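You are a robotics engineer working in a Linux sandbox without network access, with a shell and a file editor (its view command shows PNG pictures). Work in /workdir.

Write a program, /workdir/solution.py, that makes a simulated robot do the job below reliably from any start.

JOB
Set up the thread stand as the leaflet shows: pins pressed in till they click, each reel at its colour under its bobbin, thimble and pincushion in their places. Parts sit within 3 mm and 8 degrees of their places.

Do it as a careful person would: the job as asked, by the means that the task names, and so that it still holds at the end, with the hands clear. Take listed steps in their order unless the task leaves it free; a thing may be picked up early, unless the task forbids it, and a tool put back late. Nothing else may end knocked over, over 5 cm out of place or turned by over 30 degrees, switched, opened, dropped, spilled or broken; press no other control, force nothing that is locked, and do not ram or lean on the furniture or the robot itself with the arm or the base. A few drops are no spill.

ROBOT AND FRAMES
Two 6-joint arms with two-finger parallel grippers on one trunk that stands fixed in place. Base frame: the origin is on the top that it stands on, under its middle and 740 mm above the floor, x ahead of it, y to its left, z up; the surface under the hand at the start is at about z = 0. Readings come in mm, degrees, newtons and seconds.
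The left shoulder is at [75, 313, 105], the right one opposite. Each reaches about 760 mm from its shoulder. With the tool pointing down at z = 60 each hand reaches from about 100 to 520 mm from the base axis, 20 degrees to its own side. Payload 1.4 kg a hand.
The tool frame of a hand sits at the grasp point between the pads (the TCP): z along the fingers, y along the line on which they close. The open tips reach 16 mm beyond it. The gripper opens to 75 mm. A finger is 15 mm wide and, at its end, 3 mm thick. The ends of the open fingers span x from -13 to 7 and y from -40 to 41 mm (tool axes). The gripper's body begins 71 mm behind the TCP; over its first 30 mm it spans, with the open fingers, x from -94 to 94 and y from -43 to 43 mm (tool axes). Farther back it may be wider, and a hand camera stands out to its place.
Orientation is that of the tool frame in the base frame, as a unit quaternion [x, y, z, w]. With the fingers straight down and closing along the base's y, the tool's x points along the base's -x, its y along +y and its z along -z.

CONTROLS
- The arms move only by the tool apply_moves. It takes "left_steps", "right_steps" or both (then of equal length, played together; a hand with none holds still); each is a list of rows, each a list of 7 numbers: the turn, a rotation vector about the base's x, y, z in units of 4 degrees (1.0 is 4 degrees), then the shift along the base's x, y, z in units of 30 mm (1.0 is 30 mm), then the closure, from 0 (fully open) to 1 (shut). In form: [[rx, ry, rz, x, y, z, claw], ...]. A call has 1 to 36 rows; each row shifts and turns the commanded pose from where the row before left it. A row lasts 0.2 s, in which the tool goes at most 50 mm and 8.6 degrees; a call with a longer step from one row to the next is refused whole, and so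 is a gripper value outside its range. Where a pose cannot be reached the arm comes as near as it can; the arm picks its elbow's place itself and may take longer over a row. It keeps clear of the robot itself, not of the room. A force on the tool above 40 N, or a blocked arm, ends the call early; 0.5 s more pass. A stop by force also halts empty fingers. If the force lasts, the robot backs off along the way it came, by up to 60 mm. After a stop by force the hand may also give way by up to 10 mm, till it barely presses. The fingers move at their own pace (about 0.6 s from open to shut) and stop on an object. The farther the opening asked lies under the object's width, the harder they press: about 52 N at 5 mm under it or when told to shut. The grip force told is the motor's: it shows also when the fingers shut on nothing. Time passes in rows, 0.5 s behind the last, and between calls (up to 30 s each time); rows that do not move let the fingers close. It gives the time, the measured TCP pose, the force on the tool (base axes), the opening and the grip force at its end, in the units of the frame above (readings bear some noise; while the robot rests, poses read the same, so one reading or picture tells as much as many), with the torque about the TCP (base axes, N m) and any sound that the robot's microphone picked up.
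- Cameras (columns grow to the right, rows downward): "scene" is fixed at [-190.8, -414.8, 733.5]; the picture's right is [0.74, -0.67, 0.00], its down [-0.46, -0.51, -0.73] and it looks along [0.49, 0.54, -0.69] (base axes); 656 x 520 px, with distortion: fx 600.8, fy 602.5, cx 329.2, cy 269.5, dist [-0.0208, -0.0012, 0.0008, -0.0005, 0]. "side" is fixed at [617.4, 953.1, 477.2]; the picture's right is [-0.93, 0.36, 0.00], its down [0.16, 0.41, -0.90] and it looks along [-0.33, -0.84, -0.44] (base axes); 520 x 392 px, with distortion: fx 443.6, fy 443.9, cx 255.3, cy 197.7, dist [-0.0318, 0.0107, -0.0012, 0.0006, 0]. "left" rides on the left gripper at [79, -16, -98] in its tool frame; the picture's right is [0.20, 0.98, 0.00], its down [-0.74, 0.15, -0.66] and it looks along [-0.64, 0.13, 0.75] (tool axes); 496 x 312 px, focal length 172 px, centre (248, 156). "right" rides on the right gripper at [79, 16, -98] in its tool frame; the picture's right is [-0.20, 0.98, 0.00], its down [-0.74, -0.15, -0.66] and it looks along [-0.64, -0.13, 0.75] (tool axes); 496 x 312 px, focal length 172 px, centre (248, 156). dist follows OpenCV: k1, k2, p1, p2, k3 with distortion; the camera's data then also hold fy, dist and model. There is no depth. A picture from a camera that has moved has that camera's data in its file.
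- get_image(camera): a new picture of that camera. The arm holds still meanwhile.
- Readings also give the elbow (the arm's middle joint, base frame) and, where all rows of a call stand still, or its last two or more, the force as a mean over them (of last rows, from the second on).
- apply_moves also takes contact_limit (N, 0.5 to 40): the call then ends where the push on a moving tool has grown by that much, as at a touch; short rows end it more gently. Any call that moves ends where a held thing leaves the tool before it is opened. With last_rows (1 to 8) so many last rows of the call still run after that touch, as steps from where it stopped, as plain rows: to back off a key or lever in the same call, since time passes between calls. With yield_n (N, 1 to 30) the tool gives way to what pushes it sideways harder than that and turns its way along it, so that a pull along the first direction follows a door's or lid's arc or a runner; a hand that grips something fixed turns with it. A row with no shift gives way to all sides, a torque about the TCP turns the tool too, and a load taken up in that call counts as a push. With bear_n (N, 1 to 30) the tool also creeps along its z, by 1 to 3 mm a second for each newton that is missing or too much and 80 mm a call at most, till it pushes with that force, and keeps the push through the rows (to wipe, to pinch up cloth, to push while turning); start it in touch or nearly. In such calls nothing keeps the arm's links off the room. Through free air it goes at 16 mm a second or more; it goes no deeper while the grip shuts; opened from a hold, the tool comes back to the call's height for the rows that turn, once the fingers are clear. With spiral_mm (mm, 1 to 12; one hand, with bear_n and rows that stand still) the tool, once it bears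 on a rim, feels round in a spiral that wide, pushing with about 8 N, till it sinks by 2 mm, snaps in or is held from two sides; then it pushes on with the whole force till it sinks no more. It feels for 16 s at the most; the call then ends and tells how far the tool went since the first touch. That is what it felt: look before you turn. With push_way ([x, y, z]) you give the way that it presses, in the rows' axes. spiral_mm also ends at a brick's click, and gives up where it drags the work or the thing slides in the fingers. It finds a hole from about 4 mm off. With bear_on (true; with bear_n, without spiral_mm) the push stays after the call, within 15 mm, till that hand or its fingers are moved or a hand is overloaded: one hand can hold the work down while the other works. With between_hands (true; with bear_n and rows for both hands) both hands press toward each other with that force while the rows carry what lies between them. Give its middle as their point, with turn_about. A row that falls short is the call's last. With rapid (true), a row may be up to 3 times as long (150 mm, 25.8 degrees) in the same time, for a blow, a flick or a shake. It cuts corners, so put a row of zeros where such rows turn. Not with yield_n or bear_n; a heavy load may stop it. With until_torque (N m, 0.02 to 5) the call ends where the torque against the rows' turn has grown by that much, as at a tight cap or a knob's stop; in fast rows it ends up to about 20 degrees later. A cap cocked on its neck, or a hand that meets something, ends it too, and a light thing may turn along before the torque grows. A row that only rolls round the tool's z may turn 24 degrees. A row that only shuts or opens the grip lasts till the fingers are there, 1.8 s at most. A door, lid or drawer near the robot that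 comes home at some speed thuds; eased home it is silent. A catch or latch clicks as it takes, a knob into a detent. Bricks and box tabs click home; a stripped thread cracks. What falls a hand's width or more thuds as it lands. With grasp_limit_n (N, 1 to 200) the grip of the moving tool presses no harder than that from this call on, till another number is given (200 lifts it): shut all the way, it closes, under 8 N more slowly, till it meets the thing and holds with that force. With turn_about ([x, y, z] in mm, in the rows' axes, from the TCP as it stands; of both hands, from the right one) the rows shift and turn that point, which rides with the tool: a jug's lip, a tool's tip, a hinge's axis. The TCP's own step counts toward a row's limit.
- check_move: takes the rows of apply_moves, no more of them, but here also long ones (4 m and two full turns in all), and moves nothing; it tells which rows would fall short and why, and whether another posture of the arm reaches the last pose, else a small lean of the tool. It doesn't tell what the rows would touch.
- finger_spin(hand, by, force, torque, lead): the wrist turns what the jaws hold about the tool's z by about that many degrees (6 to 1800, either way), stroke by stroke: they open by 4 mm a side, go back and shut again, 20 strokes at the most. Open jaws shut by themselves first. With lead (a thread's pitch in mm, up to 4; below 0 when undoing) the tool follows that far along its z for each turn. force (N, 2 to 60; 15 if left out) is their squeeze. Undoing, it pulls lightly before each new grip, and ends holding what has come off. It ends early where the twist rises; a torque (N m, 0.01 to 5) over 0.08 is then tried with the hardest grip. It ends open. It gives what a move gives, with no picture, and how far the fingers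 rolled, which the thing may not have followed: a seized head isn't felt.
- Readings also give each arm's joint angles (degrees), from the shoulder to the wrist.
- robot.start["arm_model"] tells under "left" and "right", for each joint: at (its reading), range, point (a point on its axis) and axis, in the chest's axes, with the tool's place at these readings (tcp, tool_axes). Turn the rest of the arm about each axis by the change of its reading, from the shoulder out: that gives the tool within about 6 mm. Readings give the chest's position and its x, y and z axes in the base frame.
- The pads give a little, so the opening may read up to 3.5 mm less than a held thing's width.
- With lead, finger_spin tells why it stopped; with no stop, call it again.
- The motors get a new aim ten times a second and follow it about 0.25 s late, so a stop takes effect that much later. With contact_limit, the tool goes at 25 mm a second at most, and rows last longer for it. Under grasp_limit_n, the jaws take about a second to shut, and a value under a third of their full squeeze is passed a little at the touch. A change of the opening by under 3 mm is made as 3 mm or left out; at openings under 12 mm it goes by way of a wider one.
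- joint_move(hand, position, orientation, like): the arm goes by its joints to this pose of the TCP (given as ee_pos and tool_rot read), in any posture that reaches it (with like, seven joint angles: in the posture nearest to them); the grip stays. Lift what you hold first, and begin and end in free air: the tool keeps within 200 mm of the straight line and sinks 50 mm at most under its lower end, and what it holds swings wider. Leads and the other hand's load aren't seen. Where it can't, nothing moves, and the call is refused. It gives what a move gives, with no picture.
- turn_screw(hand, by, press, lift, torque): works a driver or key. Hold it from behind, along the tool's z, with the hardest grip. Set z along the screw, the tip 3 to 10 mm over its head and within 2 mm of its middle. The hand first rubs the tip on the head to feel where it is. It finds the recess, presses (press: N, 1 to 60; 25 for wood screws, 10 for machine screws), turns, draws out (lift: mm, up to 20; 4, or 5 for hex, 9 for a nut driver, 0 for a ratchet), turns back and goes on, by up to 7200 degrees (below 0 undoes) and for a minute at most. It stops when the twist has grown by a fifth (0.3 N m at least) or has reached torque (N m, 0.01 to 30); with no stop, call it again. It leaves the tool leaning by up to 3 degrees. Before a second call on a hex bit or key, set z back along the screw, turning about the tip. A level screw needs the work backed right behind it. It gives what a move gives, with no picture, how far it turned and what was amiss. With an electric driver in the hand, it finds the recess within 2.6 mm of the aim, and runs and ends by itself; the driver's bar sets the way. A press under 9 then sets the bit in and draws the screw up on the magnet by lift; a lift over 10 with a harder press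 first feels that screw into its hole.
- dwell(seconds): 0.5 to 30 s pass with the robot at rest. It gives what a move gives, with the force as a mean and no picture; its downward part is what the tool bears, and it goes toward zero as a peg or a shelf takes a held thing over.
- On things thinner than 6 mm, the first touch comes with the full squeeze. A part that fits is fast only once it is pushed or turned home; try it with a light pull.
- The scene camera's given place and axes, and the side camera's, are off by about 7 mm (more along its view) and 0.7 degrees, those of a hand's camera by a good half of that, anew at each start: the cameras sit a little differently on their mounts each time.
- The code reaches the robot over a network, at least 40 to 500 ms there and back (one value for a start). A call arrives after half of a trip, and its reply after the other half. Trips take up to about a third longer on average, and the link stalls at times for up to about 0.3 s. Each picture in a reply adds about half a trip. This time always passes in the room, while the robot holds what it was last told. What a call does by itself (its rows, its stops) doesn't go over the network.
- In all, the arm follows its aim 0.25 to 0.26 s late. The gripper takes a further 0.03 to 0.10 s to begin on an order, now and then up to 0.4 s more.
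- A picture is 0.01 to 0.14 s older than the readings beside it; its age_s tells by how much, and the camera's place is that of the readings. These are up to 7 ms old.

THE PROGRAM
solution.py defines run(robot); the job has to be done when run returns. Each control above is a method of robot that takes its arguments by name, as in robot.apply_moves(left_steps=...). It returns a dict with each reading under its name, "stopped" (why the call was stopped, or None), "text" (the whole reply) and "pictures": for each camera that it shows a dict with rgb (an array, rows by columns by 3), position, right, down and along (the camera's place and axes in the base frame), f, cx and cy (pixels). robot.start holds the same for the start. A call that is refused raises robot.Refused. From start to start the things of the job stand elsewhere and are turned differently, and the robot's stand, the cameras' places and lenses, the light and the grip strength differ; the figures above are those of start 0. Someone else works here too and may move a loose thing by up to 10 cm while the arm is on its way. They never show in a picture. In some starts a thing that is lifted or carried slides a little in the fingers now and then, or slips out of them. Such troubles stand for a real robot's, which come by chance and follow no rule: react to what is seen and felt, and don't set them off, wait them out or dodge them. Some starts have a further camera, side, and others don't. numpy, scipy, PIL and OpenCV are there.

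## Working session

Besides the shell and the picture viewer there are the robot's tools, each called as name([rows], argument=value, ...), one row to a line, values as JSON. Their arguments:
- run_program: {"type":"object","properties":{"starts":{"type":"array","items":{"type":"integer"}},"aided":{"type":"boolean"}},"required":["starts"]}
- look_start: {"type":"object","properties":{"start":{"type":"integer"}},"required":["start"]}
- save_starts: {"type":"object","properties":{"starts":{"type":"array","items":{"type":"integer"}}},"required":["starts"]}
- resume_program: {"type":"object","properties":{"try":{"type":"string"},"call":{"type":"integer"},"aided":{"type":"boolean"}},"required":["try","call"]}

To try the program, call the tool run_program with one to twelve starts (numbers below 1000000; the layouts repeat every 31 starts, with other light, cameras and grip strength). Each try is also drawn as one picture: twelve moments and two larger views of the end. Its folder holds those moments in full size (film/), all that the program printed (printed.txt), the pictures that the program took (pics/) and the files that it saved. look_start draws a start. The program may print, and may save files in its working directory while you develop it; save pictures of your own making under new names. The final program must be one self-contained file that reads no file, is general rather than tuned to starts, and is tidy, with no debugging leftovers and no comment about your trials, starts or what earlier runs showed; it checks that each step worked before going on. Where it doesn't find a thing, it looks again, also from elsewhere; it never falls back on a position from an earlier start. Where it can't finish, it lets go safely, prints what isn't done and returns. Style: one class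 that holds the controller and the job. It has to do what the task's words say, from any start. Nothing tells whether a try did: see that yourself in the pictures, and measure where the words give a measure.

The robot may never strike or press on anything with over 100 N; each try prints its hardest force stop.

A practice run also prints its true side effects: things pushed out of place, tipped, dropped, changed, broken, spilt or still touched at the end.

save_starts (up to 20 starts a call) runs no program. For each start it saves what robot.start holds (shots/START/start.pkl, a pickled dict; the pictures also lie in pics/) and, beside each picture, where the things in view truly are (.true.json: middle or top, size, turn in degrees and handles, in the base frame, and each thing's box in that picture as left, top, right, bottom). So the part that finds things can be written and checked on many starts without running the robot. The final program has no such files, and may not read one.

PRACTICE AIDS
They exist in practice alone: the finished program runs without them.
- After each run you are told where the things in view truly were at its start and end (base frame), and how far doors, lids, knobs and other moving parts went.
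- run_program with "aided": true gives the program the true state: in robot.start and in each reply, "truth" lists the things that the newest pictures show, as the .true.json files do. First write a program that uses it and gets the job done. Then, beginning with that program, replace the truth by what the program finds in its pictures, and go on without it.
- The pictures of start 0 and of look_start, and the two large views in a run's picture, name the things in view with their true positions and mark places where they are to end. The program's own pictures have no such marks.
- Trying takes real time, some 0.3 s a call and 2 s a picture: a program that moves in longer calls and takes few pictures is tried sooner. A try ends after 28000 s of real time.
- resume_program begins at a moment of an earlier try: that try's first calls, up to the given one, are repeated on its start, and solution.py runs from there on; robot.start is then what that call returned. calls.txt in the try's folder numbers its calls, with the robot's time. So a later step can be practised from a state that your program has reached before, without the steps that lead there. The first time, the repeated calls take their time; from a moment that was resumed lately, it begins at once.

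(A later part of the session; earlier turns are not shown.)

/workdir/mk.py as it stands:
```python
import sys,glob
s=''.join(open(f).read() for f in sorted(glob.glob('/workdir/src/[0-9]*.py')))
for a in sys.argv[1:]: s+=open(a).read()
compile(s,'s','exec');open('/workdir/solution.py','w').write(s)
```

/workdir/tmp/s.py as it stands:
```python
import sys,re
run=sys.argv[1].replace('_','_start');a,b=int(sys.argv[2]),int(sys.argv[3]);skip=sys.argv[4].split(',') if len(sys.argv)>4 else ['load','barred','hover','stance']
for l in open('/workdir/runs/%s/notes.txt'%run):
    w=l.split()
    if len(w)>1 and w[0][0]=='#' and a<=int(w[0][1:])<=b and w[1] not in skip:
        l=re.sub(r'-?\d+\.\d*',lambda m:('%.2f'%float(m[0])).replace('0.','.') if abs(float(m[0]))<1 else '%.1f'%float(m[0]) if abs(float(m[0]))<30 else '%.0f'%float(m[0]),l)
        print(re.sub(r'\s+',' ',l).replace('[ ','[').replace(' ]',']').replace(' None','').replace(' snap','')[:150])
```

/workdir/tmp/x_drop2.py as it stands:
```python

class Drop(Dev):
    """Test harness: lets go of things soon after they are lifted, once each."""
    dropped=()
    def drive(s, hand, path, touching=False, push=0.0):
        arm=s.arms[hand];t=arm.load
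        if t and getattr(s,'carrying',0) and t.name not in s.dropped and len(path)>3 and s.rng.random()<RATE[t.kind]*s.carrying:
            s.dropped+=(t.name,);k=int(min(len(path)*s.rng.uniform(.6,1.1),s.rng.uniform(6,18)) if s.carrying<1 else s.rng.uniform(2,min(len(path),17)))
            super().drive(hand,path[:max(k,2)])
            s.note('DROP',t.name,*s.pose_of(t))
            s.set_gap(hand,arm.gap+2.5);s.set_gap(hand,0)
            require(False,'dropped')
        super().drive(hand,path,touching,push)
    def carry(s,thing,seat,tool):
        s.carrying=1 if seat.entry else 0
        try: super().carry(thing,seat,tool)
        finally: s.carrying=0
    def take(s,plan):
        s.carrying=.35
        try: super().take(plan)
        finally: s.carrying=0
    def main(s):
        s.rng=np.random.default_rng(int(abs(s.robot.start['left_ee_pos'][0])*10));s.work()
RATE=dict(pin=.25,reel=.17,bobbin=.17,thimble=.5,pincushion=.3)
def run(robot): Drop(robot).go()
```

View /workdir/tmp/a.png

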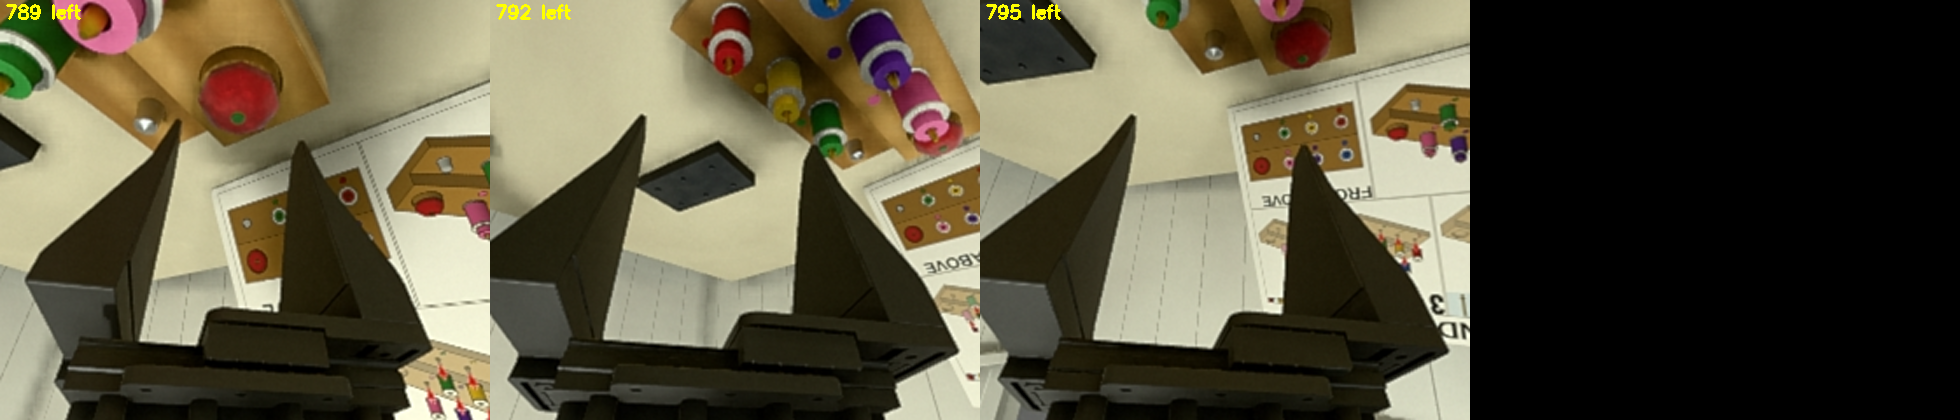

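```bash
cd /workdir && cp -r src src_bak14 && sed -i 's/^RATE=.*/RATE=dict(pin=.12,reel=.08,bobbin=.08,thimble=.8,pincushion=.7)/' tmp/x_drop2.py && python mk.py src/dev.py tmp/x_drop2.py
```

```text
(no output)
```

run_program(starts=[319,320,321,322,323,324,325,326])

```text
start 319: the program ran to its end; ended at 1437 s after 776 calls; force stops 0; side effects: none; picture: runs/052_start319/film.png
truly, at the start (base frame, mm): thread stand middle [229.0, -66.0, 24.0], turned 179.0 degrees; red cotton reel middle [308.0, 74.0, 21.0], turned -59.0 degrees; red wound bobbin middle [111.0, -419.0, 6.0], turned 84.0 degrees; yellow cotton reel middle [337.0, 190.0, 21.0], turned -118.0 degrees; yellow wound bobbin middle [231.0, -464.0, 6.0], turned -56.0 degrees; green cotton reel middle [345.0, 286.0, 21.0], turned -83.0 degrees; green wound bobbin middle [111.0, -232.0, 6.0], turned 1.0 degrees; blue cotton reel middle [153.0, 106.0, 21.0], turned 151.0 degrees; blue wound bobbin middle [232.0, -406.0, 6.0], turned 157.0 degrees; purple cotton reel middle [218.0, 153.0, 21.0], turned 34.0 degrees; purple wound bobbin middle [158.0, -426.0, 6.0], turned -160.0 degrees; pink cotton reel middle [247.0, 280.0, 21.0], turned -80.0 degrees; pink wound bobbin middle [305.0, -190.0, 6.0], turned -113.0 degrees; steel thimble middle [68.0, 66.0, 11.0], turned -150.0 degrees; red pincushion middle [166.0, 224.0, 19.0], turned -78.0 degrees; brass reel pin middle [415.0, -332.0, 48.0], turned -102.0 degrees
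truly, at the end (base frame, mm): thread stand middle [229.0, -66.0, 24.0], turned 179.0 degrees; red cotton reel middle [334.0, -36.0, 47.0], turned -60.0 degrees; red wound bobbin middle [334.0, -36.0, 74.0], turned 148.0 degrees; yellow cotton reel middle [271.0, -33.0, 47.0], turned -177.0 degrees; yellow wound bobbin middle [271.0, -33.0, 74.0], turned 43.0 degrees; green cotton reel middle [205.0, -32.0, 47.0], turned -167.0 degrees; green wound bobbin middle [205.0, -32.0, 74.0], turned -31.0 degrees; blue cotton reel middle [333.0, -108.0, 71.0], turned 112.0 degrees; blue wound bobbin middle [333.0, -109.0, 98.0], turned -130.0 degrees; purple cotton reel middle [268.0, -107.0, 71.0], turned 3.0 degrees; purple wound bobbin middle [268.0, -108.0, 98.0], turned -38.0 degrees; pink cotton reel middle [204.0, -105.0, 71.0], turned -163.0 degrees; pink wound bobbin middle [204.0, -105.0, 98.0], turned -67.0 degrees; steel thimble middle [133.0, -27.0, 35.0], turned -151.0 degrees; red pincushion middle [132.0, -101.0, 57.0], turned -86.0 degrees; brass reel pin middle [335.0, -35.0, 50.0], turned -51.0 degrees

start 320: the program ran to its end; ended at 2094 s after 1034 calls; force stops 0; side effects: none; picture: runs/052_start320/film.png
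truly, at the start (base frame, mm): thread stand middle [282.0, -131.0, 24.0], turned -39.0 degrees; red cotton reel middle [375.0, 202.0, 21.0], turned -143.0 degrees; red wound bobbin middle [111.0, -444.0, 6.0], turned 133.0 degrees; yellow cotton reel middle [213.0, 132.0, 21.0], turned 180.0 degrees; yellow wound bobbin middle [124.0, -490.0, 6.0], turned 65.0 degrees; green cotton reel middle [366.0, 268.0, 21.0], turned -46.0 degrees; green wound bobbin middle [166.0, -337.0, 6.0], turned -98.0 degrees; blue cotton reel middle [286.0, 109.0, 21.0], turned -60.0 degrees; blue wound bobbin middle [233.0, -391.0, 6.0], turned -100.0 degrees; purple cotton reel middle [438.0, 46.0, 21.0], turned 159.0 degrees; purple wound bobbin middle [186.0, -391.0, 6.0], turned 48.0 degrees; pink cotton reel middle [294.0, 286.0, 21.0], turned 100.0 degrees; pink wound bobbin middle [244.0, -348.0, 6.0], turned -111.0 degrees; steel thimble middle [355.0, 53.0, 11.0], turned 79.0 degrees; red pincushion middle [105.0, 90.0, 19.0], turned -128.0 degrees; brass reel pin middle [378.0, -344.0, 48.0], turned -92.0 degrees
truly, at the end (base frame, mm): thread stand middle [282.0, -131.0, 24.0], turned -39.0 degrees; red cotton reel middle [375.0, 202.0, 21.0], turned -143.0 degrees; red wound bobbin middle [111.0, -444.0, 6.0], turned 133.0 degrees; yellow cotton reel middle [230.0, -132.0, 47.0], turned -54.0 degrees; yellow wound bobbin middle [231.0, -132.0, 74.0], turned -171.0 degrees; green cotton reel middle [281.0, -172.0, 47.0], turned -56.0 degrees; green wound bobbin middle [281.0, -173.0, 74.0], turned -15.0 degrees; blue cotton reel middle [226.0, -33.0, 71.0], turned -60.0 degrees; blue wound bobbin middle [227.0, -33.0, 98.0], turned 5.0 degrees; purple cotton reel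 middle [278.0, -74.0, 71.0], turned 138.0 degrees; purple wound bobbin middle [277.0, -75.0, 98.0], turned 152.0 degrees; pink cotton reel middle [327.0, -115.0, 71.0], turned 23.0 degrees; pink wound bobbin middle [327.0, -115.0, 98.0], turned -44.0 degrees; steel thimble middle [334.0, -221.0, 35.0], turned -12.0 degrees; red pincushion middle [380.0, -164.0, 57.0], turned -173.0 degrees; brass reel pin middle [153.0, -54.0, 19.0], turned -6.0 degrees
Not done: the pin at red: no hand can take it
Not done: red reel: an earlier step is not done
Not done: red bobbin: an earlier step is not done

start 321: the program ran to its end; ended at 2789 s after 1442 calls; force stops 1, the hardest at 40 N; side effects: none; picture: runs/052_start321/film.png
truly, at the start (base frame, mm): thread stand middle [340.0, 235.0, 24.0], turned -174.0 degrees; red cotton reel middle [450.0, 562.0, 21.0], turned 126.0 degrees; red wound bobbin middle [223.0, 40.0, 6.0], turned -168.0 degrees; yellow cotton reel middle [158.0, 414.0, 21.0], turned -107.0 degrees; yellow wound bobbin middle [305.0, -162.0, 6.0], turned -137.0 degrees; green cotton reel middle [341.0, 578.0, 21.0], turned 0.0 degrees; green wound bobbin middle [108.0, 164.0, 6.0], turned -128.0 degrees; blue cotton reel middle [366.0, 425.0, 21.0], turned 177.0 degrees; blue wound bobbin middle [166.0, 33.0, 6.0], turned -80.0 degrees; purple cotton reel middle [471.0, 446.0, 21.0], turned -42.0 degrees; purple wound bobbin middle [71.0, 26.0, 6.0], turned -33.0 degrees; pink cotton reel middle [170.0, 655.0, 21.0], turned -116.0 degrees; pink wound bobbin middle [285.0, 14.0, 6.0], turned 69.0 degrees; steel thimble middle [205.0, 488.0, 11.0], turned 138.0 degrees; red pincushion middle [93.0, 439.0, 19.0],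 turned -125.0 degrees; brass reel pin middle [370.0, 51.0, 48.0], turned -88.0 degrees
truly, at the end (base frame, mm): thread stand middle [340.0, 235.0, 24.0], turned -174.0 degrees; red cotton reel middle [439.0, 281.0, 47.0], turned 141.0 degrees; red wound bobbin middle [440.0, 280.0, 74.0], turned -108.0 degrees; yellow cotton reel middle [375.0, 273.0, 47.0], turned -128.0 degrees; yellow wound bobbin middle [374.0, 273.0, 74.0], turned -78.0 degrees; green cotton reel middle [310.0, 266.0, 47.0], turned 8.0 degrees; green wound bobbin middle [310.0, 266.0, 74.0], turned -98.0 degrees; blue cotton reel middle [449.0, 207.0, 71.0], turned -173.0 degrees; blue wound bobbin middle [449.0, 208.0, 98.0], turned -3.0 degrees; purple cotton reel middle [385.0, 199.0, 71.0], turned -81.0 degrees; purple wound bobbin middle [384.0, 199.0, 98.0], turned -138.0 degrees; pink cotton reel middle [319.0, 192.0, 71.0], turned 155.0 degrees; pink wound bobbin middle [319.0, 192.0, 98.0], turned 102.0 degrees; steel thimble middle [239.0, 262.0, 35.0], turned 130.0 degrees; red pincushion middle [249.0, 188.0, 57.0], turned 96.0 degrees; brass reel pin middle [311.0, 266.0, 50.0], turned -52.0 degrees

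start 322: the program ran to its end; ended at 2553 s after 1136 calls; force stops 1, the hardest at 40 N; side effects: none; picture: runs/052_start322/film.png
truly, at the start (base frame, mm): thread stand middle [241.0, 7.0, 24.0], turned 86.0 degrees; red cotton reel middle [358.0, 307.0, 21.0], turned -134.0 degrees; red wound bobbin middle [147.0, -335.0, 6.0], turned 12.0 degrees; yellow cotton reel middle [422.0, 251.0, 21.0], turned -74.0 degrees; yellow wound bobbin middle [266.0, -372.0, 6.0], turned -85.0 degrees; green cotton reel middle [440.0, 323.0, 21.0], turned -109.0 degrees; green wound bobbin middle [94.0, -59.0, 6.0], turned -162.0 degrees; blue cotton reel middle [158.0, 200.0, 21.0], turned 105.0 degrees; blue wound bobbin middle [196.0, -201.0, 6.0], turned -86.0 degrees; purple cotton reel middle [379.0, 169.0, 21.0], turned 68.0 degrees; purple wound bobbin middle [250.0, -311.0, 6.0], turned -2.0 degrees; pink cotton reel middle [377.0, 368.0, 21.0], turned -20.0 degrees; pink wound bobbin middle [360.0, -73.0, 6.0], turned 173.0 degrees; steel thimble middle [110.0, 111.0, 11.0], turned -113.0 degrees; red pincushion middle [191.0, 280.0, 19.0], turned -130.0 degrees; brass reel pin middle [355.0, -241.0, 48.0], turned -108.0 degrees
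truly, at the end (base frame, mm): thread stand middle [241.0, 7.0, 24.0], turned 86.0 degrees; red cotton reel middle [268.0, -99.0, 47.0], turned -150.0 degrees; red wound bobbin middle [267.0, -100.0, 74.0], turned 39.0 degrees; yellow cotton reel middle [272.0, -34.0, 47.0], turned -107.0 degrees; yellow wound bobbin middle [272.0, -35.0, 74.0], turned 5.0 degrees; green cotton reel middle [276.0, 31.0, 47.0], turned -160.0 degrees; green wound bobbin middle [276.0, 31.0, 74.0], turned -132.0 degrees; blue cotton reel middle [195.0, -95.0, 71.0], turned 141.0 degrees; blue wound bobbin middle [194.0, -95.0, 98.0], turned -51.0 degrees; purple cotton reel middle [198.0, -31.0, 71.0], turned 24.0 degrees; purple wound bobbin middle [198.0, -30.0, 98.0], turned 73.0 degrees; pink cotton reel middle [202.0, 34.0, 71.0], turned -89.0 degrees; pink wound bobbin middle [202.0, 34.0, 98.0], turned -158.0 degrees; steel thimble middle [353.0, 222.0, 11.0], turned 120.0 degrees; red pincushion middle [210.0, 106.0, 57.0], turned 163.0 degrees; brass reel pin middle [272.0, -35.0, 50.0], turned -56.0 degrees
Not done: the thimble: no hand can take it

start 323: the program ran to its end; ended at 2711 s after 1303 calls; force stops 0; side effects: none; picture: runs/052_start323/film.png
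truly, at the start (base frame, mm): thread stand middle [276.0, 126.0, 24.0], turned 82.0 degrees; red cotton reel middle [369.0, 416.0, 21.0], turned -74.0 degrees; red wound bobbin middle [93.0, -127.0, 6.0], turned -11.0 degrees; yellow cotton reel middle [347.0, 365.0, 21.0], turned -168.0 degrees; yellow wound bobbin middle [144.0, -224.0, 6.0], turned -159.0 degrees; green cotton reel middle [456.0, 503.0, 21.0], turned 169.0 degrees; green wound bobbin middle [101.0, 38.0, 6.0], turned -56.0 degrees; blue cotton reel middle [146.0, 271.0, 21.0], turned 93.0 degrees; blue wound bobbin middle [249.0, -130.0, 6.0], turned -111.0 degrees; purple cotton reel middle [455.0, 294.0, 21.0], turned -13.0 degrees; purple wound bobbin middle [87.0, -14.0, 6.0], turned 29.0 degrees; pink cotton reel middle [381.0, 496.0, 21.0], turned -174.0 degrees; pink wound bobbin middle [249.0, -75.0, 6.0], turned -112.0 degrees; steel thimble middle [274.0, 374.0, 11.0], turned -141.0 degrees; red pincushion middle [167.0, 431.0, 19.0], turned -99.0 degrees; brass reel pin middle [348.0, -77.0, 48.0], turned -80.0 degrees
truly, at the end (base frame, mm): thread stand middle [276.0, 126.0, 24.0], turned 82.0 degrees; red cotton reel middle [295.0, 18.0, 47.0], turned -150.0 degrees; red wound bobbin middle [294.0, 16.0, 74.0], turned -21.0 degrees; yellow cotton reel middle [303.0, 82.0, 47.0], turned 130.0 degrees; yellow wound bobbin middle [303.0, 83.0, 74.0], turned 121.0 degrees; green cotton reel middle [312.0, 147.0, 47.0], turned 111.0 degrees; green wound bobbin middle [313.0, 146.0, 74.0], turned 81.0 degrees; blue cotton reel middle [221.0, 27.0, 71.0], turned 43.0 degrees; blue wound bobbin middle [222.0, 28.0, 98.0], turned -62.0 degrees; purple cotton reel middle [229.0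, 93.0, 71.0], turned -63.0 degrees; purple wound bobbin middle [229.0, 92.0, 98.0], turned -85.0 degrees; pink cotton reel middle [240.0, 157.0, 71.0], turned 117.0 degrees; pink wound bobbin middle [239.0, 156.0, 98.0], turned -90.0 degrees; steel thimble middle [327.0, 217.0, 35.0], turned -90.0 degrees; red pincushion middle [253.0, 226.0, 57.0], turned -173.0 degrees; brass reel pin middle [221.0, 28.0, 74.0], turned -51.0 degrees

start 324: the program ran to its end; ended at 2656 s after 1294 calls; force stops 0; side effects: none; picture: runs/052_start324/film.png
truly, at the start (base frame, mm): thread stand middle [256.0, 100.0, 24.0], turned 7.0 degrees; red cotton reel middle [377.0, 327.0, 21.0], turned -158.0 degrees; red wound bobbin middle [329.0, -321.0, 6.0], turned -23.0 degrees; yellow cotton reel middle [264.0, 386.0, 21.0], turned -35.0 degrees; yellow wound bobbin middle [209.0, -186.0, 6.0], turned 156.0 degrees; green cotton reel middle [486.0, 417.0, 21.0], turned 158.0 degrees; green wound bobbin middle [203.0, -38.0, 6.0], turned -12.0 degrees; blue cotton reel middle [410.0, 233.0, 21.0], turned -41.0 degrees; blue wound bobbin middle [328.0, -32.0, 6.0], turned -133.0 degrees; purple cotton reel middle [345.0, 278.0, 21.0], turned 91.0 degrees; purple wound bobbin middle [80.0, -52.0, 6.0], turned 168.0 degrees; pink cotton reel middle [292.0, 321.0, 21.0], turned -36.0 degrees; pink wound bobbin middle [265.0, -104.0, 6.0], turned 74.0 degrees; steel thimble middle [144.0, 271.0, 11.0], turned -53.0 degrees; red pincushion middle [203.0, 367.0, 19.0], turned -92.0 degrees; brass reel pin middle [400.0, -123.0, 48.0], turned -114.0 degrees
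truly, at the end (base frame, mm): thread stand middle [256.0, 100.0, 24.0], turned 7.0 degrees; red cotton reel middle [157.0, 54.0, 47.0], turned 127.0 degrees; red wound bobbin middle [157.0, 54.0, 74.0], turned 52.0 degrees; yellow cotton reel middle [221.0, 62.0, 47.0], turned -110.0 degrees; yellow wound bobbin middle [220.0, 61.0, 74.0], turned -150.0 degrees; green cotton reel middle [285.0, 71.0, 47.0], turned 71.0 degrees; green wound bobbin middle [285.0, 71.0, 74.0], turned 2.0 degrees; blue cotton reel middle [147.0, 127.0, 71.0], turned -102.0 degrees; blue wound bobbin middle [147.0, 128.0, 98.0], turned -148.0 degrees; purple cotton reel middle [212.0, 136.0, 71.0], turned 54.0 degrees; purple wound bobbin middle [210.0, 136.0, 98.0], turned -156.0 degrees; pink cotton reel middle [276.0, 144.0, 71.0], turned -78.0 degrees; pink wound bobbin middle [275.0, 144.0, 98.0], turned 104.0 degrees; steel thimble middle [357.0, 77.0, 35.0], turned -146.0 degrees; red pincushion middle [348.0, 150.0, 57.0], turned 177.0 degrees; brass reel pin middle [156.0, 54.0, 50.0], turned -65.0 degrees

start 325: the program ran to its end; ended at 1927 s after 986 calls; force stops 0; side effects: none; picture: runs/052_start325/film.png
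truly, at the start (base frame, mm): thread stand middle [224.0, 28.0, 24.0], turned -12.0 degrees; red cotton reel middle [542.0, 229.0, 21.0], turned 104.0 degrees; red wound bobbin middle [154.0, -328.0, 6.0], turned 9.0 degrees; yellow cotton reel middle [257.0, 281.0, 21.0], turned -96.0 degrees; yellow wound bobbin middle [269.0, -330.0, 6.0], turned 87.0 degrees; green cotton reel middle [371.0, 320.0, 21.0], turned 6.0 degrees; green wound bobbin middle [248.0, -218.0, 6.0], turned 150.0 degrees; blue cotton reel middle [419.0, 130.0, 21.0], turned 149.0 degrees; blue wound bobbin middle [329.0, -186.0, 6.0], turned 123.0 degrees; purple cotton reel middle [345.0, 196.0, 21.0], turned 60.0 degrees; purple wound bobbin middle [306.0, -289.0, 6.0], turned -128.0 degrees; pink cotton reel middle [434.0, 298.0, 21.0], turned -5.0 degrees; pink wound bobbin middle [203.0, -126.0, 6.0], turned 78.0 degrees; steel thimble middle [296.0, 231.0, 11.0], turned -58.0 degrees; red pincushion middle [195.0, 323.0, 19.0], turned -64.0 degrees; brass reel pin middle [384.0, -234.0, 48.0], turned -80.0 degrees
truly, at the end (base frame, mm): thread stand middle [224.0, 28.0, 24.0], turned -12.0 degrees; red cotton reel middle [114.0, 15.0, 47.0], turned 174.0 degrees; red wound bobbin middle [114.0, 16.0, 74.0], turned 62.0 degrees; yellow cotton reel middle [178.0, 3.0, 47.0], turned -162.0 degrees; yellow wound bobbin middle [177.0, 2.0, 74.0], turned 169.0 degrees; green cotton reel middle [241.0, -10.0, 47.0], turned -60.0 degrees; green wound bobbin middle [241.0, -10.0, 74.0], turned -164.0 degrees; blue cotton reel middle [129.0, 88.0, 71.0], turned 103.0 degrees; blue wound bobbin middle [129.0, 90.0, 98.0], turned -177.0 degrees; purple cotton reel middle [193.0, 75.0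, 71.0], turned 99.0 degrees; purple wound bobbin middle [192.0, 75.0, 98.0], turned -51.0 degrees; pink cotton reel middle [256.0, 61.0, 71.0], turned -57.0 degrees; pink wound bobbin middle [256.0, 62.0, 98.0], turned 87.0 degrees; steel thimble middle [312.0, -29.0, 35.0], turned -142.0 degrees; red pincushion middle [327.0, 43.0, 57.0], turned -148.0 degrees; brass reel pin middle [114.0, 16.0, 50.0], turned -19.0 degrees

start 326: the program ran to its end; ended at 1395 s after 841 calls; force stops 0; side effects: none; picture: runs/052_start326/film.png
truly, at the start (base frame, mm): thread stand middle [315.0, -5.0, 24.0], turned 177.0 degrees; red cotton reel middle [330.0, 169.0, 21.0], turned -118.0 degrees; red wound bobbin middle [324.0, -263.0, 6.0], turned -163.0 degrees; yellow cotton reel middle [250.0, 287.0, 21.0], turned -115.0 degrees; yellow wound bobbin middle [233.0, -335.0, 6.0], turned 99.0 degrees; green cotton reel middle [484.0, 326.0, 21.0], turned 79.0 degrees; green wound bobbin middle [190.0, -318.0, 6.0], turned 33.0 degrees; blue cotton reel middle [252.0, 165.0, 21.0], turned 28.0 degrees; blue wound bobbin middle [340.0, -195.0, 6.0], turned 141.0 degrees; purple cotton reel middle [346.0, 292.0, 21.0], turned 118.0 degrees; purple wound bobbin middle [212.0, -173.0, 6.0], turned 45.0 degrees; pink cotton reel middle [125.0, 395.0, 21.0], turned -176.0 degrees; pink wound bobbin middle [163.0, -147.0, 6.0], turned -14.0 degrees; steel thimble middle [58.0, 123.0, 11.0], turned -122.0 degrees; red pincushion middle [160.0, 289.0, 19.0], turned -60.0 degrees; brass reel pin middle [404.0, -214.0, 48.0], turned -95.0 degrees
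truly, at the end (base frame, mm): thread stand middle [315.0, -5.0, 24.0], turned 177.0 degrees; red cotton reel middle [422.0, 24.0, 47.0], turned -167.0 degrees; red wound bobbin middle [421.0, 23.0, 74.0], turned -126.0 degrees; yellow cotton reel middle [358.0, 27.0, 47.0], turned 140.0 degrees; yellow wound bobbin middle [356.0, 28.0, 74.0], turned 174.0 degrees; green cotton reel middle [293.0, 30.0, 47.0], turned -35.0 degrees; green wound bobbin middle [292.0, 29.0, 74.0], turned 121.0 degrees; blue cotton reel middle [417.0, -51.0, 71.0], turned -1.0 degrees; blue wound bobbin middle [418.0, -51.0, 98.0], turned 154.0 degrees; purple cotton reel middle [353.0, -47.0, 71.0], turned 66.0 degrees; purple wound bobbin middle [353.0, -48.0, 98.0], turned 60.0 degrees; pink cotton reel middle [288.0, -45.0, 71.0], turned -122.0 degrees; pink wound bobbin middle [288.0, -44.0, 98.0], turned 3.0 degrees; steel thimble middle [221.0, 38.0, 35.0], turned -143.0 degrees; red pincushion middle [216.0, -36.0, 57.0], turned -180.0 degrees; brass reel pin middle [292.0, 30.0, 50.0], turned -43.0 degrees
```

```bash
cd /workdir && python tmp/d1.py 052 260; python tmp/s.py 052_322 780 1200 ways,take,confirm,dab,down,shut,load,hover | grep -v "track .* 0 \[" | cut -c1-170 | head -70
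```

```text
== 052_start319
#687 the thimble: 
== 052_start320
#99 pin 1:  #118P(z60,-0.4) the_right_arm_finds_no_clear_way it_has_slid_in_the_fingers')_Non NOROOM NOROOM NOROOM NOROOM NOROOM NOROOM NOROOM NOROOM down #181P(z0,1.0) NW #335P(z3,0.5) NW NOHAND NOHAND NOHAND NOHAND NOHAND NOHAND NOHAND NW
#395 yellow reel:  #417P(z0,1.0) SEAT
#785 the thimble:  #808P(z10,0.0) down #845P(z10,0.0) NW #852P(z10,0.0) down #880P(z10,0.0) SEAT
#926 the pincushion:  #952P(z0,1.0) SEAT
== 052_start321
#266 pin 6:  #289P(z27,-0.1) SEAT
#623 blue bobbin:  #642P(z0,1.0) SEAT
#784 the thimble:  #803P(z10,0.0) MOVED #813P(z10,0.0) NW #831P(z10,0.0) down #858P(z10,0.0) something_is_in_its_way')_None_s down #920P(z0,1.0) NW #939P(z22,-0.7) down
#979 the pincushion:  #998P(z0,1.0) SEAT
== 052_start322
#230 pin 6:  #248P(z8,1.0) SEAT
#675 the thimble:  #694P(z63,0.0) MISS #724P(z58,0.0) NW #738P(z58,0.0) NW #753P(z58,0.0) MISS #776P(z58,0.0) down #803P(z10,0.0) something_is_in_its_way')_None_s down
#850 the pincushion:  #869P(z0,1.0) SEAT
== 052_start323
#300 red reel:  #319P(z0,1.0) SEAT
#777 green bobbin:  #808P(z10,0.0) down #842P(z10,0.0) SEAT
#1006 the thimble:  #1024P(z9,0.2) down #1050P(z10,0.0) the_camera_does_not_see_past_it' down #1166P(z14,-0.2) down #1198P(z10,0.0) SEAT
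#1255 the pincushion:  #1274P(z0,1.0) SEAT
== 052_start324
#254 pin 5:  #278P(z7,-0.1) SEAT
#424 green reel:  #445P(z0,1.0) SEAT
#538 pink reel:  #556P(z0,1.0) SEAT
#749 the thimble:  #769P(z8,0.5) down #796P(z10,0.0) the_camera_does_not_see_past_it' down #907P(z16,-0.3) MOVED #915P(z16,-0.3) MISS #939P(z9,0.4) the_camera_does_not_see_past_it' down
#1047 the pincushion:  #1065P(z0,1.0) SEAT
== 052_start325
#300 pin 6:  #319P(z20,1.0) SEAT
#370 red reel:  #389P(z15,0.0) down #418P(z15,0.0) SEAT
#500 green reel:  NOHAND NOHAND NOHAND NOHAND NOHAND NOHAND NOHAND #627P(z15,0.0) down #665P(z0,1.0) SEAT
#880 the thimble:  #898P(z0,1.0) SEAT
#937 the pincushion:  #955P(z0,1.0) SEAT
== 052_start326
#118 pin 2:  #138P(z7,-0.1) SEAT
#373 green reel:  #393P(z0,1.0) SEAT
#529 red bobbin:  #547P(z0,1.0) SEAT
#681 purple bobbin:  #699P(z0,1.0) SEAT
#784 the pincushion:  #804P(z0,1.0) SEAT
#787 slid [-6.6 .00 16.3] [.82 .00 -.58] [2.5 -.23 22.1] [.90 .02 -.45] .37 .80 
#787 aside the thimble [32, 30, 31, 33, 14, 33, 33, 18, 30, 14, 30, 33, 30, 33, 15, 32, 30, 30, 31, 15, 35, 31, 31, 35, 14] [.15 .99 -.00] 
#800 placed the thimble 0 
#803 plan the thimble 13.9 left [-.08 -.57 -.82] [.21 1.5 1.0] 28 [279 221 9.5] [.14 .99 .00] 
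#815 stance 8.0 [.00 .49 -.87] [.00 -.87 -.49] 
#825 TROUBLE RuntimeError('something is in its way') 
#825 aside the thimble [29, 30, 17, 29, 29, 29, 17, 24, 29, 19, 18, 31, 29, 18, 32, 29, 20, 17, 18, 18, 35] [-.13 -.99 -.00] 
#838 placed the thimble 0 
#842 plan the pincushion 6.1 left [.16 .07 -.98] [.00 .00 1.0] 57 [192 281 .00] [.00 .00 1.0] 
#850 DROP the pincushion [193 281 30] [-.01 .00 1.0] 
#852 TROUBLE RuntimeError('dropped') 
#865 track the pincushion [193 282 18.7] 4 5.2 [189 281 17.4] [.00 .01 1.0] 
#869 plan the pincushion 6.1 left [.16 .07 -.98] [.00 .00 1.0] 57 [189 281 .00] [.00 .00 1.0] 
#877 stance 8.0 [-.70 .70 -.16] [.11 -.11 -.99] 
#886 seated [-.83 .34 .47] [-.70 .70 -.17] 87 
#889 placed the pincushion 0 
#893 plan the thimble 24.4 left [.12 .56 -.82] [-.31 -1.5 1.0] 28 [356 297 9.5] [-.21 -.98 .00] 
#906 stance 6.9 [.28 .48 -.83] [-.40 -.73 -.56] 
#913 TROUBLE RuntimeError('something is in its way') 
#914 aside the thimble [0] [.00 -.00 1.0] 
#923 placed the thimble 0 
#935 track the thimble [421 -238 7.5] 4 5.4 [421 -244 8.1] [.02 -.01 -1.0] 
#948 TROUBLE RuntimeError('no hand can take it') 
#955 barred right 19 (row 7: joint 4 at its end (1 is at the shoulder); short by 4.0 mm and 10.0 degr 
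#959 TROUBLE RuntimeError('no hand can take it') 
#963 barred right 18 (row 4: joint 4 at its end (1 is at the shoulder); short by 13.0 mm and .00 degr 
#966 TROUBLE RuntimeError('no hand can take it') 
#972 TROUBLE RuntimeError('no hand can take it') 
#982 TROUBLE RuntimeError('no hand can take it') 
#988 TROUBLE RuntimeError('no hand can take it') 
#1008 TROUBLE RuntimeError('no hand can take it') 
#1014 TROUBLE RuntimeError('no hand can take it') 
#1020 TROUBLE RuntimeError('no hand can take it') 
#1030 TROUBLE RuntimeError('no hand can take it') 
#1040 TROUBLE RuntimeError('no hand can take it') 
#1046 TROUBLE RuntimeError('no hand can take it') 
#1052 TROUBLE RuntimeError('no hand can take it') 
#1058 TROUBLE RuntimeError('no hand can take it') 
#1068 TROUBLE RuntimeError('no hand can take it') 
#1078 TROUBLE RuntimeError('no hand can take it') 
#1084 TROUBLE RuntimeError('no hand can take it') 
#1094 TROUBLE RuntimeError('no hand can take it') 
#1100 TROUBLE RuntimeError('no hand can take it') 
#1110 TROUBLE RuntimeError('no hand can take it') 
#1120 TROUBLE RuntimeError('no hand can take it') 
#1126 TROUBLE RuntimeError('no hand can take it') 
#1136 real 1791 cpu 326 MB 382 
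```

```bash
cd /workdir && F="ways,take,confirm,dab,down,load,barred"; python tmp/s.py 052_320 99 345 $F | grep -v "track .* 0 \[" | uniq -f1 | cut -c1-150 | grep -v "pin [2-6]\|seated\|stance\|shut 4\|press\|hover" | head -40; echo; python tmp/s.py 052_321 784 1442 $F | grep -v "track .* 0 \[\|cushion" | uniq -f1| cut -c1-150 | head -70
```

```text
#99 DROP pin 1 [286 -172 68] [.09 .05 1.0] 
#101 TROUBLE RuntimeError('dropped') 
#114 track pin 1 [303 -179 44] 4 8.0 [303 -179 40] [-.66 -.62 -.42] 
#118 plan pin 1 9.5 right [.63 .60 -.50] [.00 .00 1.0] 21 [329 -154 60] [-.66 -.62 -.42] 
#134 shut 3.9 
#137 TROUBLE RuntimeError('the right arm finds no clear way') 
#168 TROUBLE RuntimeError('it has slid in the fingers') 
#169 TROUBLE RuntimeError('there is no room to set it down') 
#176 placed pin 1 1 
#181 plan pin 1 .00 right [.11 .14 -.98] [.00 .00 1.0] 21 [190 -88 .00] [.00 .00 1.0] 
#182 TROUBLE RuntimeError('it is not where it was seen') thud 
#193 track pin 1 [156 -56 22.8] 4 8.5 [151 -54 20.3] [.80 -.29 .52] 
#335 plan pin 1 21.0 right [-.31 .14 -.94] [1.1 -.48 1.0] 15 [121 -44 2.6] [.79 -.34 .52] 
#338 TROUBLE RuntimeError('it is not where it was seen') 

#784 DROP the thimble [209 491 23.4] [-.00 -.00 1.0] 
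#786 TROUBLE RuntimeError('dropped')thud 
#799 track the thimble [197 504 10.5] 4 6.2 [194 507 7.3] [-.82 .58 .03] 
#803 plan the thimble 28.9 left [.47 -.33 -.82] [.00 .00 1.0] 34 [203 501 9.5] [-.82 .58 .00] 
#810 TROUBLE RuntimeError('it has been moved')thud 
#813 plan the thimble 35 left [.13 -.12 -.98] [.00 .00 1.0] 34 [197 506 9.5] [-.74 .67 .00] 
#816 TROUBLE RuntimeError('it is not where it was seen')thud 
#828 track the thimble [197 505 9.2] 4 4.8 [195 507 6.8] [-.79 .61 .07] 
#831 plan the thimble 34 left [.40 -.30 -.87] [.00 .00 1.0] 34 [204 500 9.5] [-.79 .61 .00] 
#840 shut 17.6 
#842 slid [-7.8 .00 15.5] [.87 .00 -.50] [-5.5 .65 15.4] [.92 .05 -.38] .38 .87 
#842 aside the thimble [30, 31, 31, 12, 33, 30, 30, 35, 30, 34, 30, 30, 30, 19, 37, 37, 31, 17, 34, 12, 37, 36, 33, 38, 12] [-.57 .82 -.00] 
#855 placed the thimble 0 
#858 plan the thimble 11.7 left [.24 -.52 -.82] [-.62 1.4 1.0] 28 [252 394 9.5] [-.42 .91 .00] 
#868 shut 15.7 
#870 slid [10.6 .00 21.1] [-.82 .00 -.57] [.53 1.5 38] [-.85 .01 -.53] .30 .62 
#870 stance 2.5 [-.26 .47 -.85] [.43 -.73 -.53] 
#874 slid [.53 1.5 38] [-.85 .01 -.53] [7.3 1.1 34] [-.92 -.00 -.39] .57 .84 
#882 hover [.00 .00 .00] [-5.8 -3.3 19.7] [6.8 4.7 57] 0 
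#890 slid [7.3 1.0 34] [-.92 .00 -.38] [8.6 2.2 33] [-.92 -.01 -.38] .57 .80 
#890 hover [.00 .00 .00] [-7.1 -2.1 18.1] [7.2 5.0 57] 0 
#890 TROUBLE RuntimeError('something is in its way')thud 
#891 aside the thimble [31, 30, 30, 17, 34, 29, 31, 18, 30, 29, 29, 31, 32, 30, 30, 21, 30, 17, 30, 17, 30, 17, 39] [-.70 .71 .00] 
#905 placed the thimble 1 
#917 track the thimble [241 415 15.3] 4 6.3 [241 415 11.2] [.00 -.01 1.0] 
#920 plan the thimble .25 left [.18 .18 -.97] [.00 .00 1.0] 34 [241 415 .00] [.00 .00 1.0] 
#924 TROUBLE RuntimeError('it is not where it was seen')thud 
#936 track the thimble [241 414 15.3] 4 5.1 [242 420 16.4] [.23 .71 -.67] 
#939 plan the thimble 25.2 left [-.13 -.40 -.91] [.00 .00 1.0] 34 [239 412 21.8] [.23 .71 -.67] 
#948 shut 17.3 
#950 slid [4.8 .00 5.0] [-.96 .00 .29] [-5.2 .32 21.8] [-.92 .11 .39] .45 .65 
#950 aside the thimble [32, 32, 32, 29, 32, 18, 28, 30, 31, 22, 31, 30, 18, 31, 24, 30, 30, 30, 21, 35, 32, 32, 32, 30, 42] [.78 -.63 .00] 
#963 placed the thimble 1 
#975 shut 40 
#977 stance 11.3 [-.49 .85 .19] [-.11 .16 -.98] 
#981 TROUBLE RuntimeError('dropped')thud 
#1007 shut 40 
#1009 stance 8.4 [-.96 .26 -.12] [.11 -.04 -.99] 
#1015 hover [.00 .00 .00] [.23 .42 14.8] [1.3 .38 57] 0 
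#1017 seated [1.0 -.24 .88] [-.96 .26 -.15] 187 
#1031 track the thimble [144 38 11.6] 4 4.4 [143 39 3.1] [-.89 .39 .24] 
#1031 track the thimble [143 39 11.7] 4 6.1 [142 39 4.5] [-.51 .83 .24] 
#1035 plan the thimble 30.0 left [.37 -.60 -.71] [.00 .00 1.0] 34 [147 29.8 9.2] [-.51 .83 .24] 
#1051 shut 16.7 
#1053 aside the thimble [28, 29, 12, 28, 29, 29, 29, 29, 15, 32, 29, 32, 14, 19, 12, 12, 32, 28, 29, 12, 31, 17, 34] [-.68 -.72 .15] 
#1066 placed the thimble 0 
#1069 plan the thimble 16.9 left [.36 .44 -.82] [-.95 -1.2 1.0] 28 [278 105 9.5] [-.64 -.77 .00] 
#1078 shut 17.3 
#1080 stance 6.9 [-.36 .37 -.86] [.62 -.59 -.52] 
#1090 hover [.00 .00 .00] [.47 -.66 18.8] [.09 .48 57] 0 
#1095 hover [.00 .00 .00] [1.3 1.1 19.9] [-.33 -.14 57] 0 
#1100 hover [.00 .00 .00] [-.36 .99 19.3] [1.1 -2.3 57] 0 
#1105 hover [.00 .00 .00] [2.2 -.49 20.6] [-.17 1.0 57] 0 
#1110 hover [.00 .00 .00] [-.54 .53 17.5] [.27 -.11 57] 0 
#1115 hover [-.80 .40 .00] [-2.8 -.58 19.4] [-.21 .39 57] 0 
#1119 slid [12.8 .25 23.1] [-.83 .00 -.55] [9.7 1.1 24.3] [-.89 .02 -.46] .41 .65 
#1119 hover [-.80 .40 .00] [1.4 -.39 18.9] [5.5 -3.2 57] 0 
#1123 hover [-.80 .40 .00] [-1.6 1.8 18.1] [1.3 -2.2 57] 0 
#1128 hover [-.80 .40 .00] [-2.1 .25 19.6] [1.6 1.7 57] 0 
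#1138 hover [-.80 .40 .00] [4.3 2.9 23.6] [-3.1 -4.6 57] 0 
#1144 slid [13.8 2.3 23.2] [-.92 -.04 -.38] [9.6 .25 22.1] [-.92 .05 -.39] .54 .76 
#1144 hover [-.80 .40 .00] [.19 .57 21.0] [1.8 3.0 57] 0 
#1149 hover [-.80 .40 .00] [-.86 3.3 19.0] [.74 .22 57] 0 
#1154 hover [-.80 .40 .00] [1.3 1.8 19.0] [-.63 .89 57] 0 
#1158 hover [-.80 .40 .00] [-3.5 -.85 17.3] [3.0 -1.4 57] 0 
#1165 slid [16.1 -.17 23.4] [-.94 .07 -.33] [9.1 2.5 26.0] [-.91 -.03 -.41] .24 .73 
#1165 hover [-.80 .40 .00] [6.4 6.5 23.9] [-8.2 -3.6 57] 0 
#1165 TROUBLE RuntimeError('something is in its way')thud 
#1166 aside the thimble [30, 18, 32, 33, 36, 30, 31, 25, 30, 29, 32, 30, 29, 30, 24, 34, 30, 18, 29, 18, 29, 18, 33, 35] [-.81 -.58 -.00] 
#1171 slid [9.1 2.5 26.0] [-.91 -.03 -.41] [5.2 2.8 32] [-.87 -.03 -.50] .48 .69 
```

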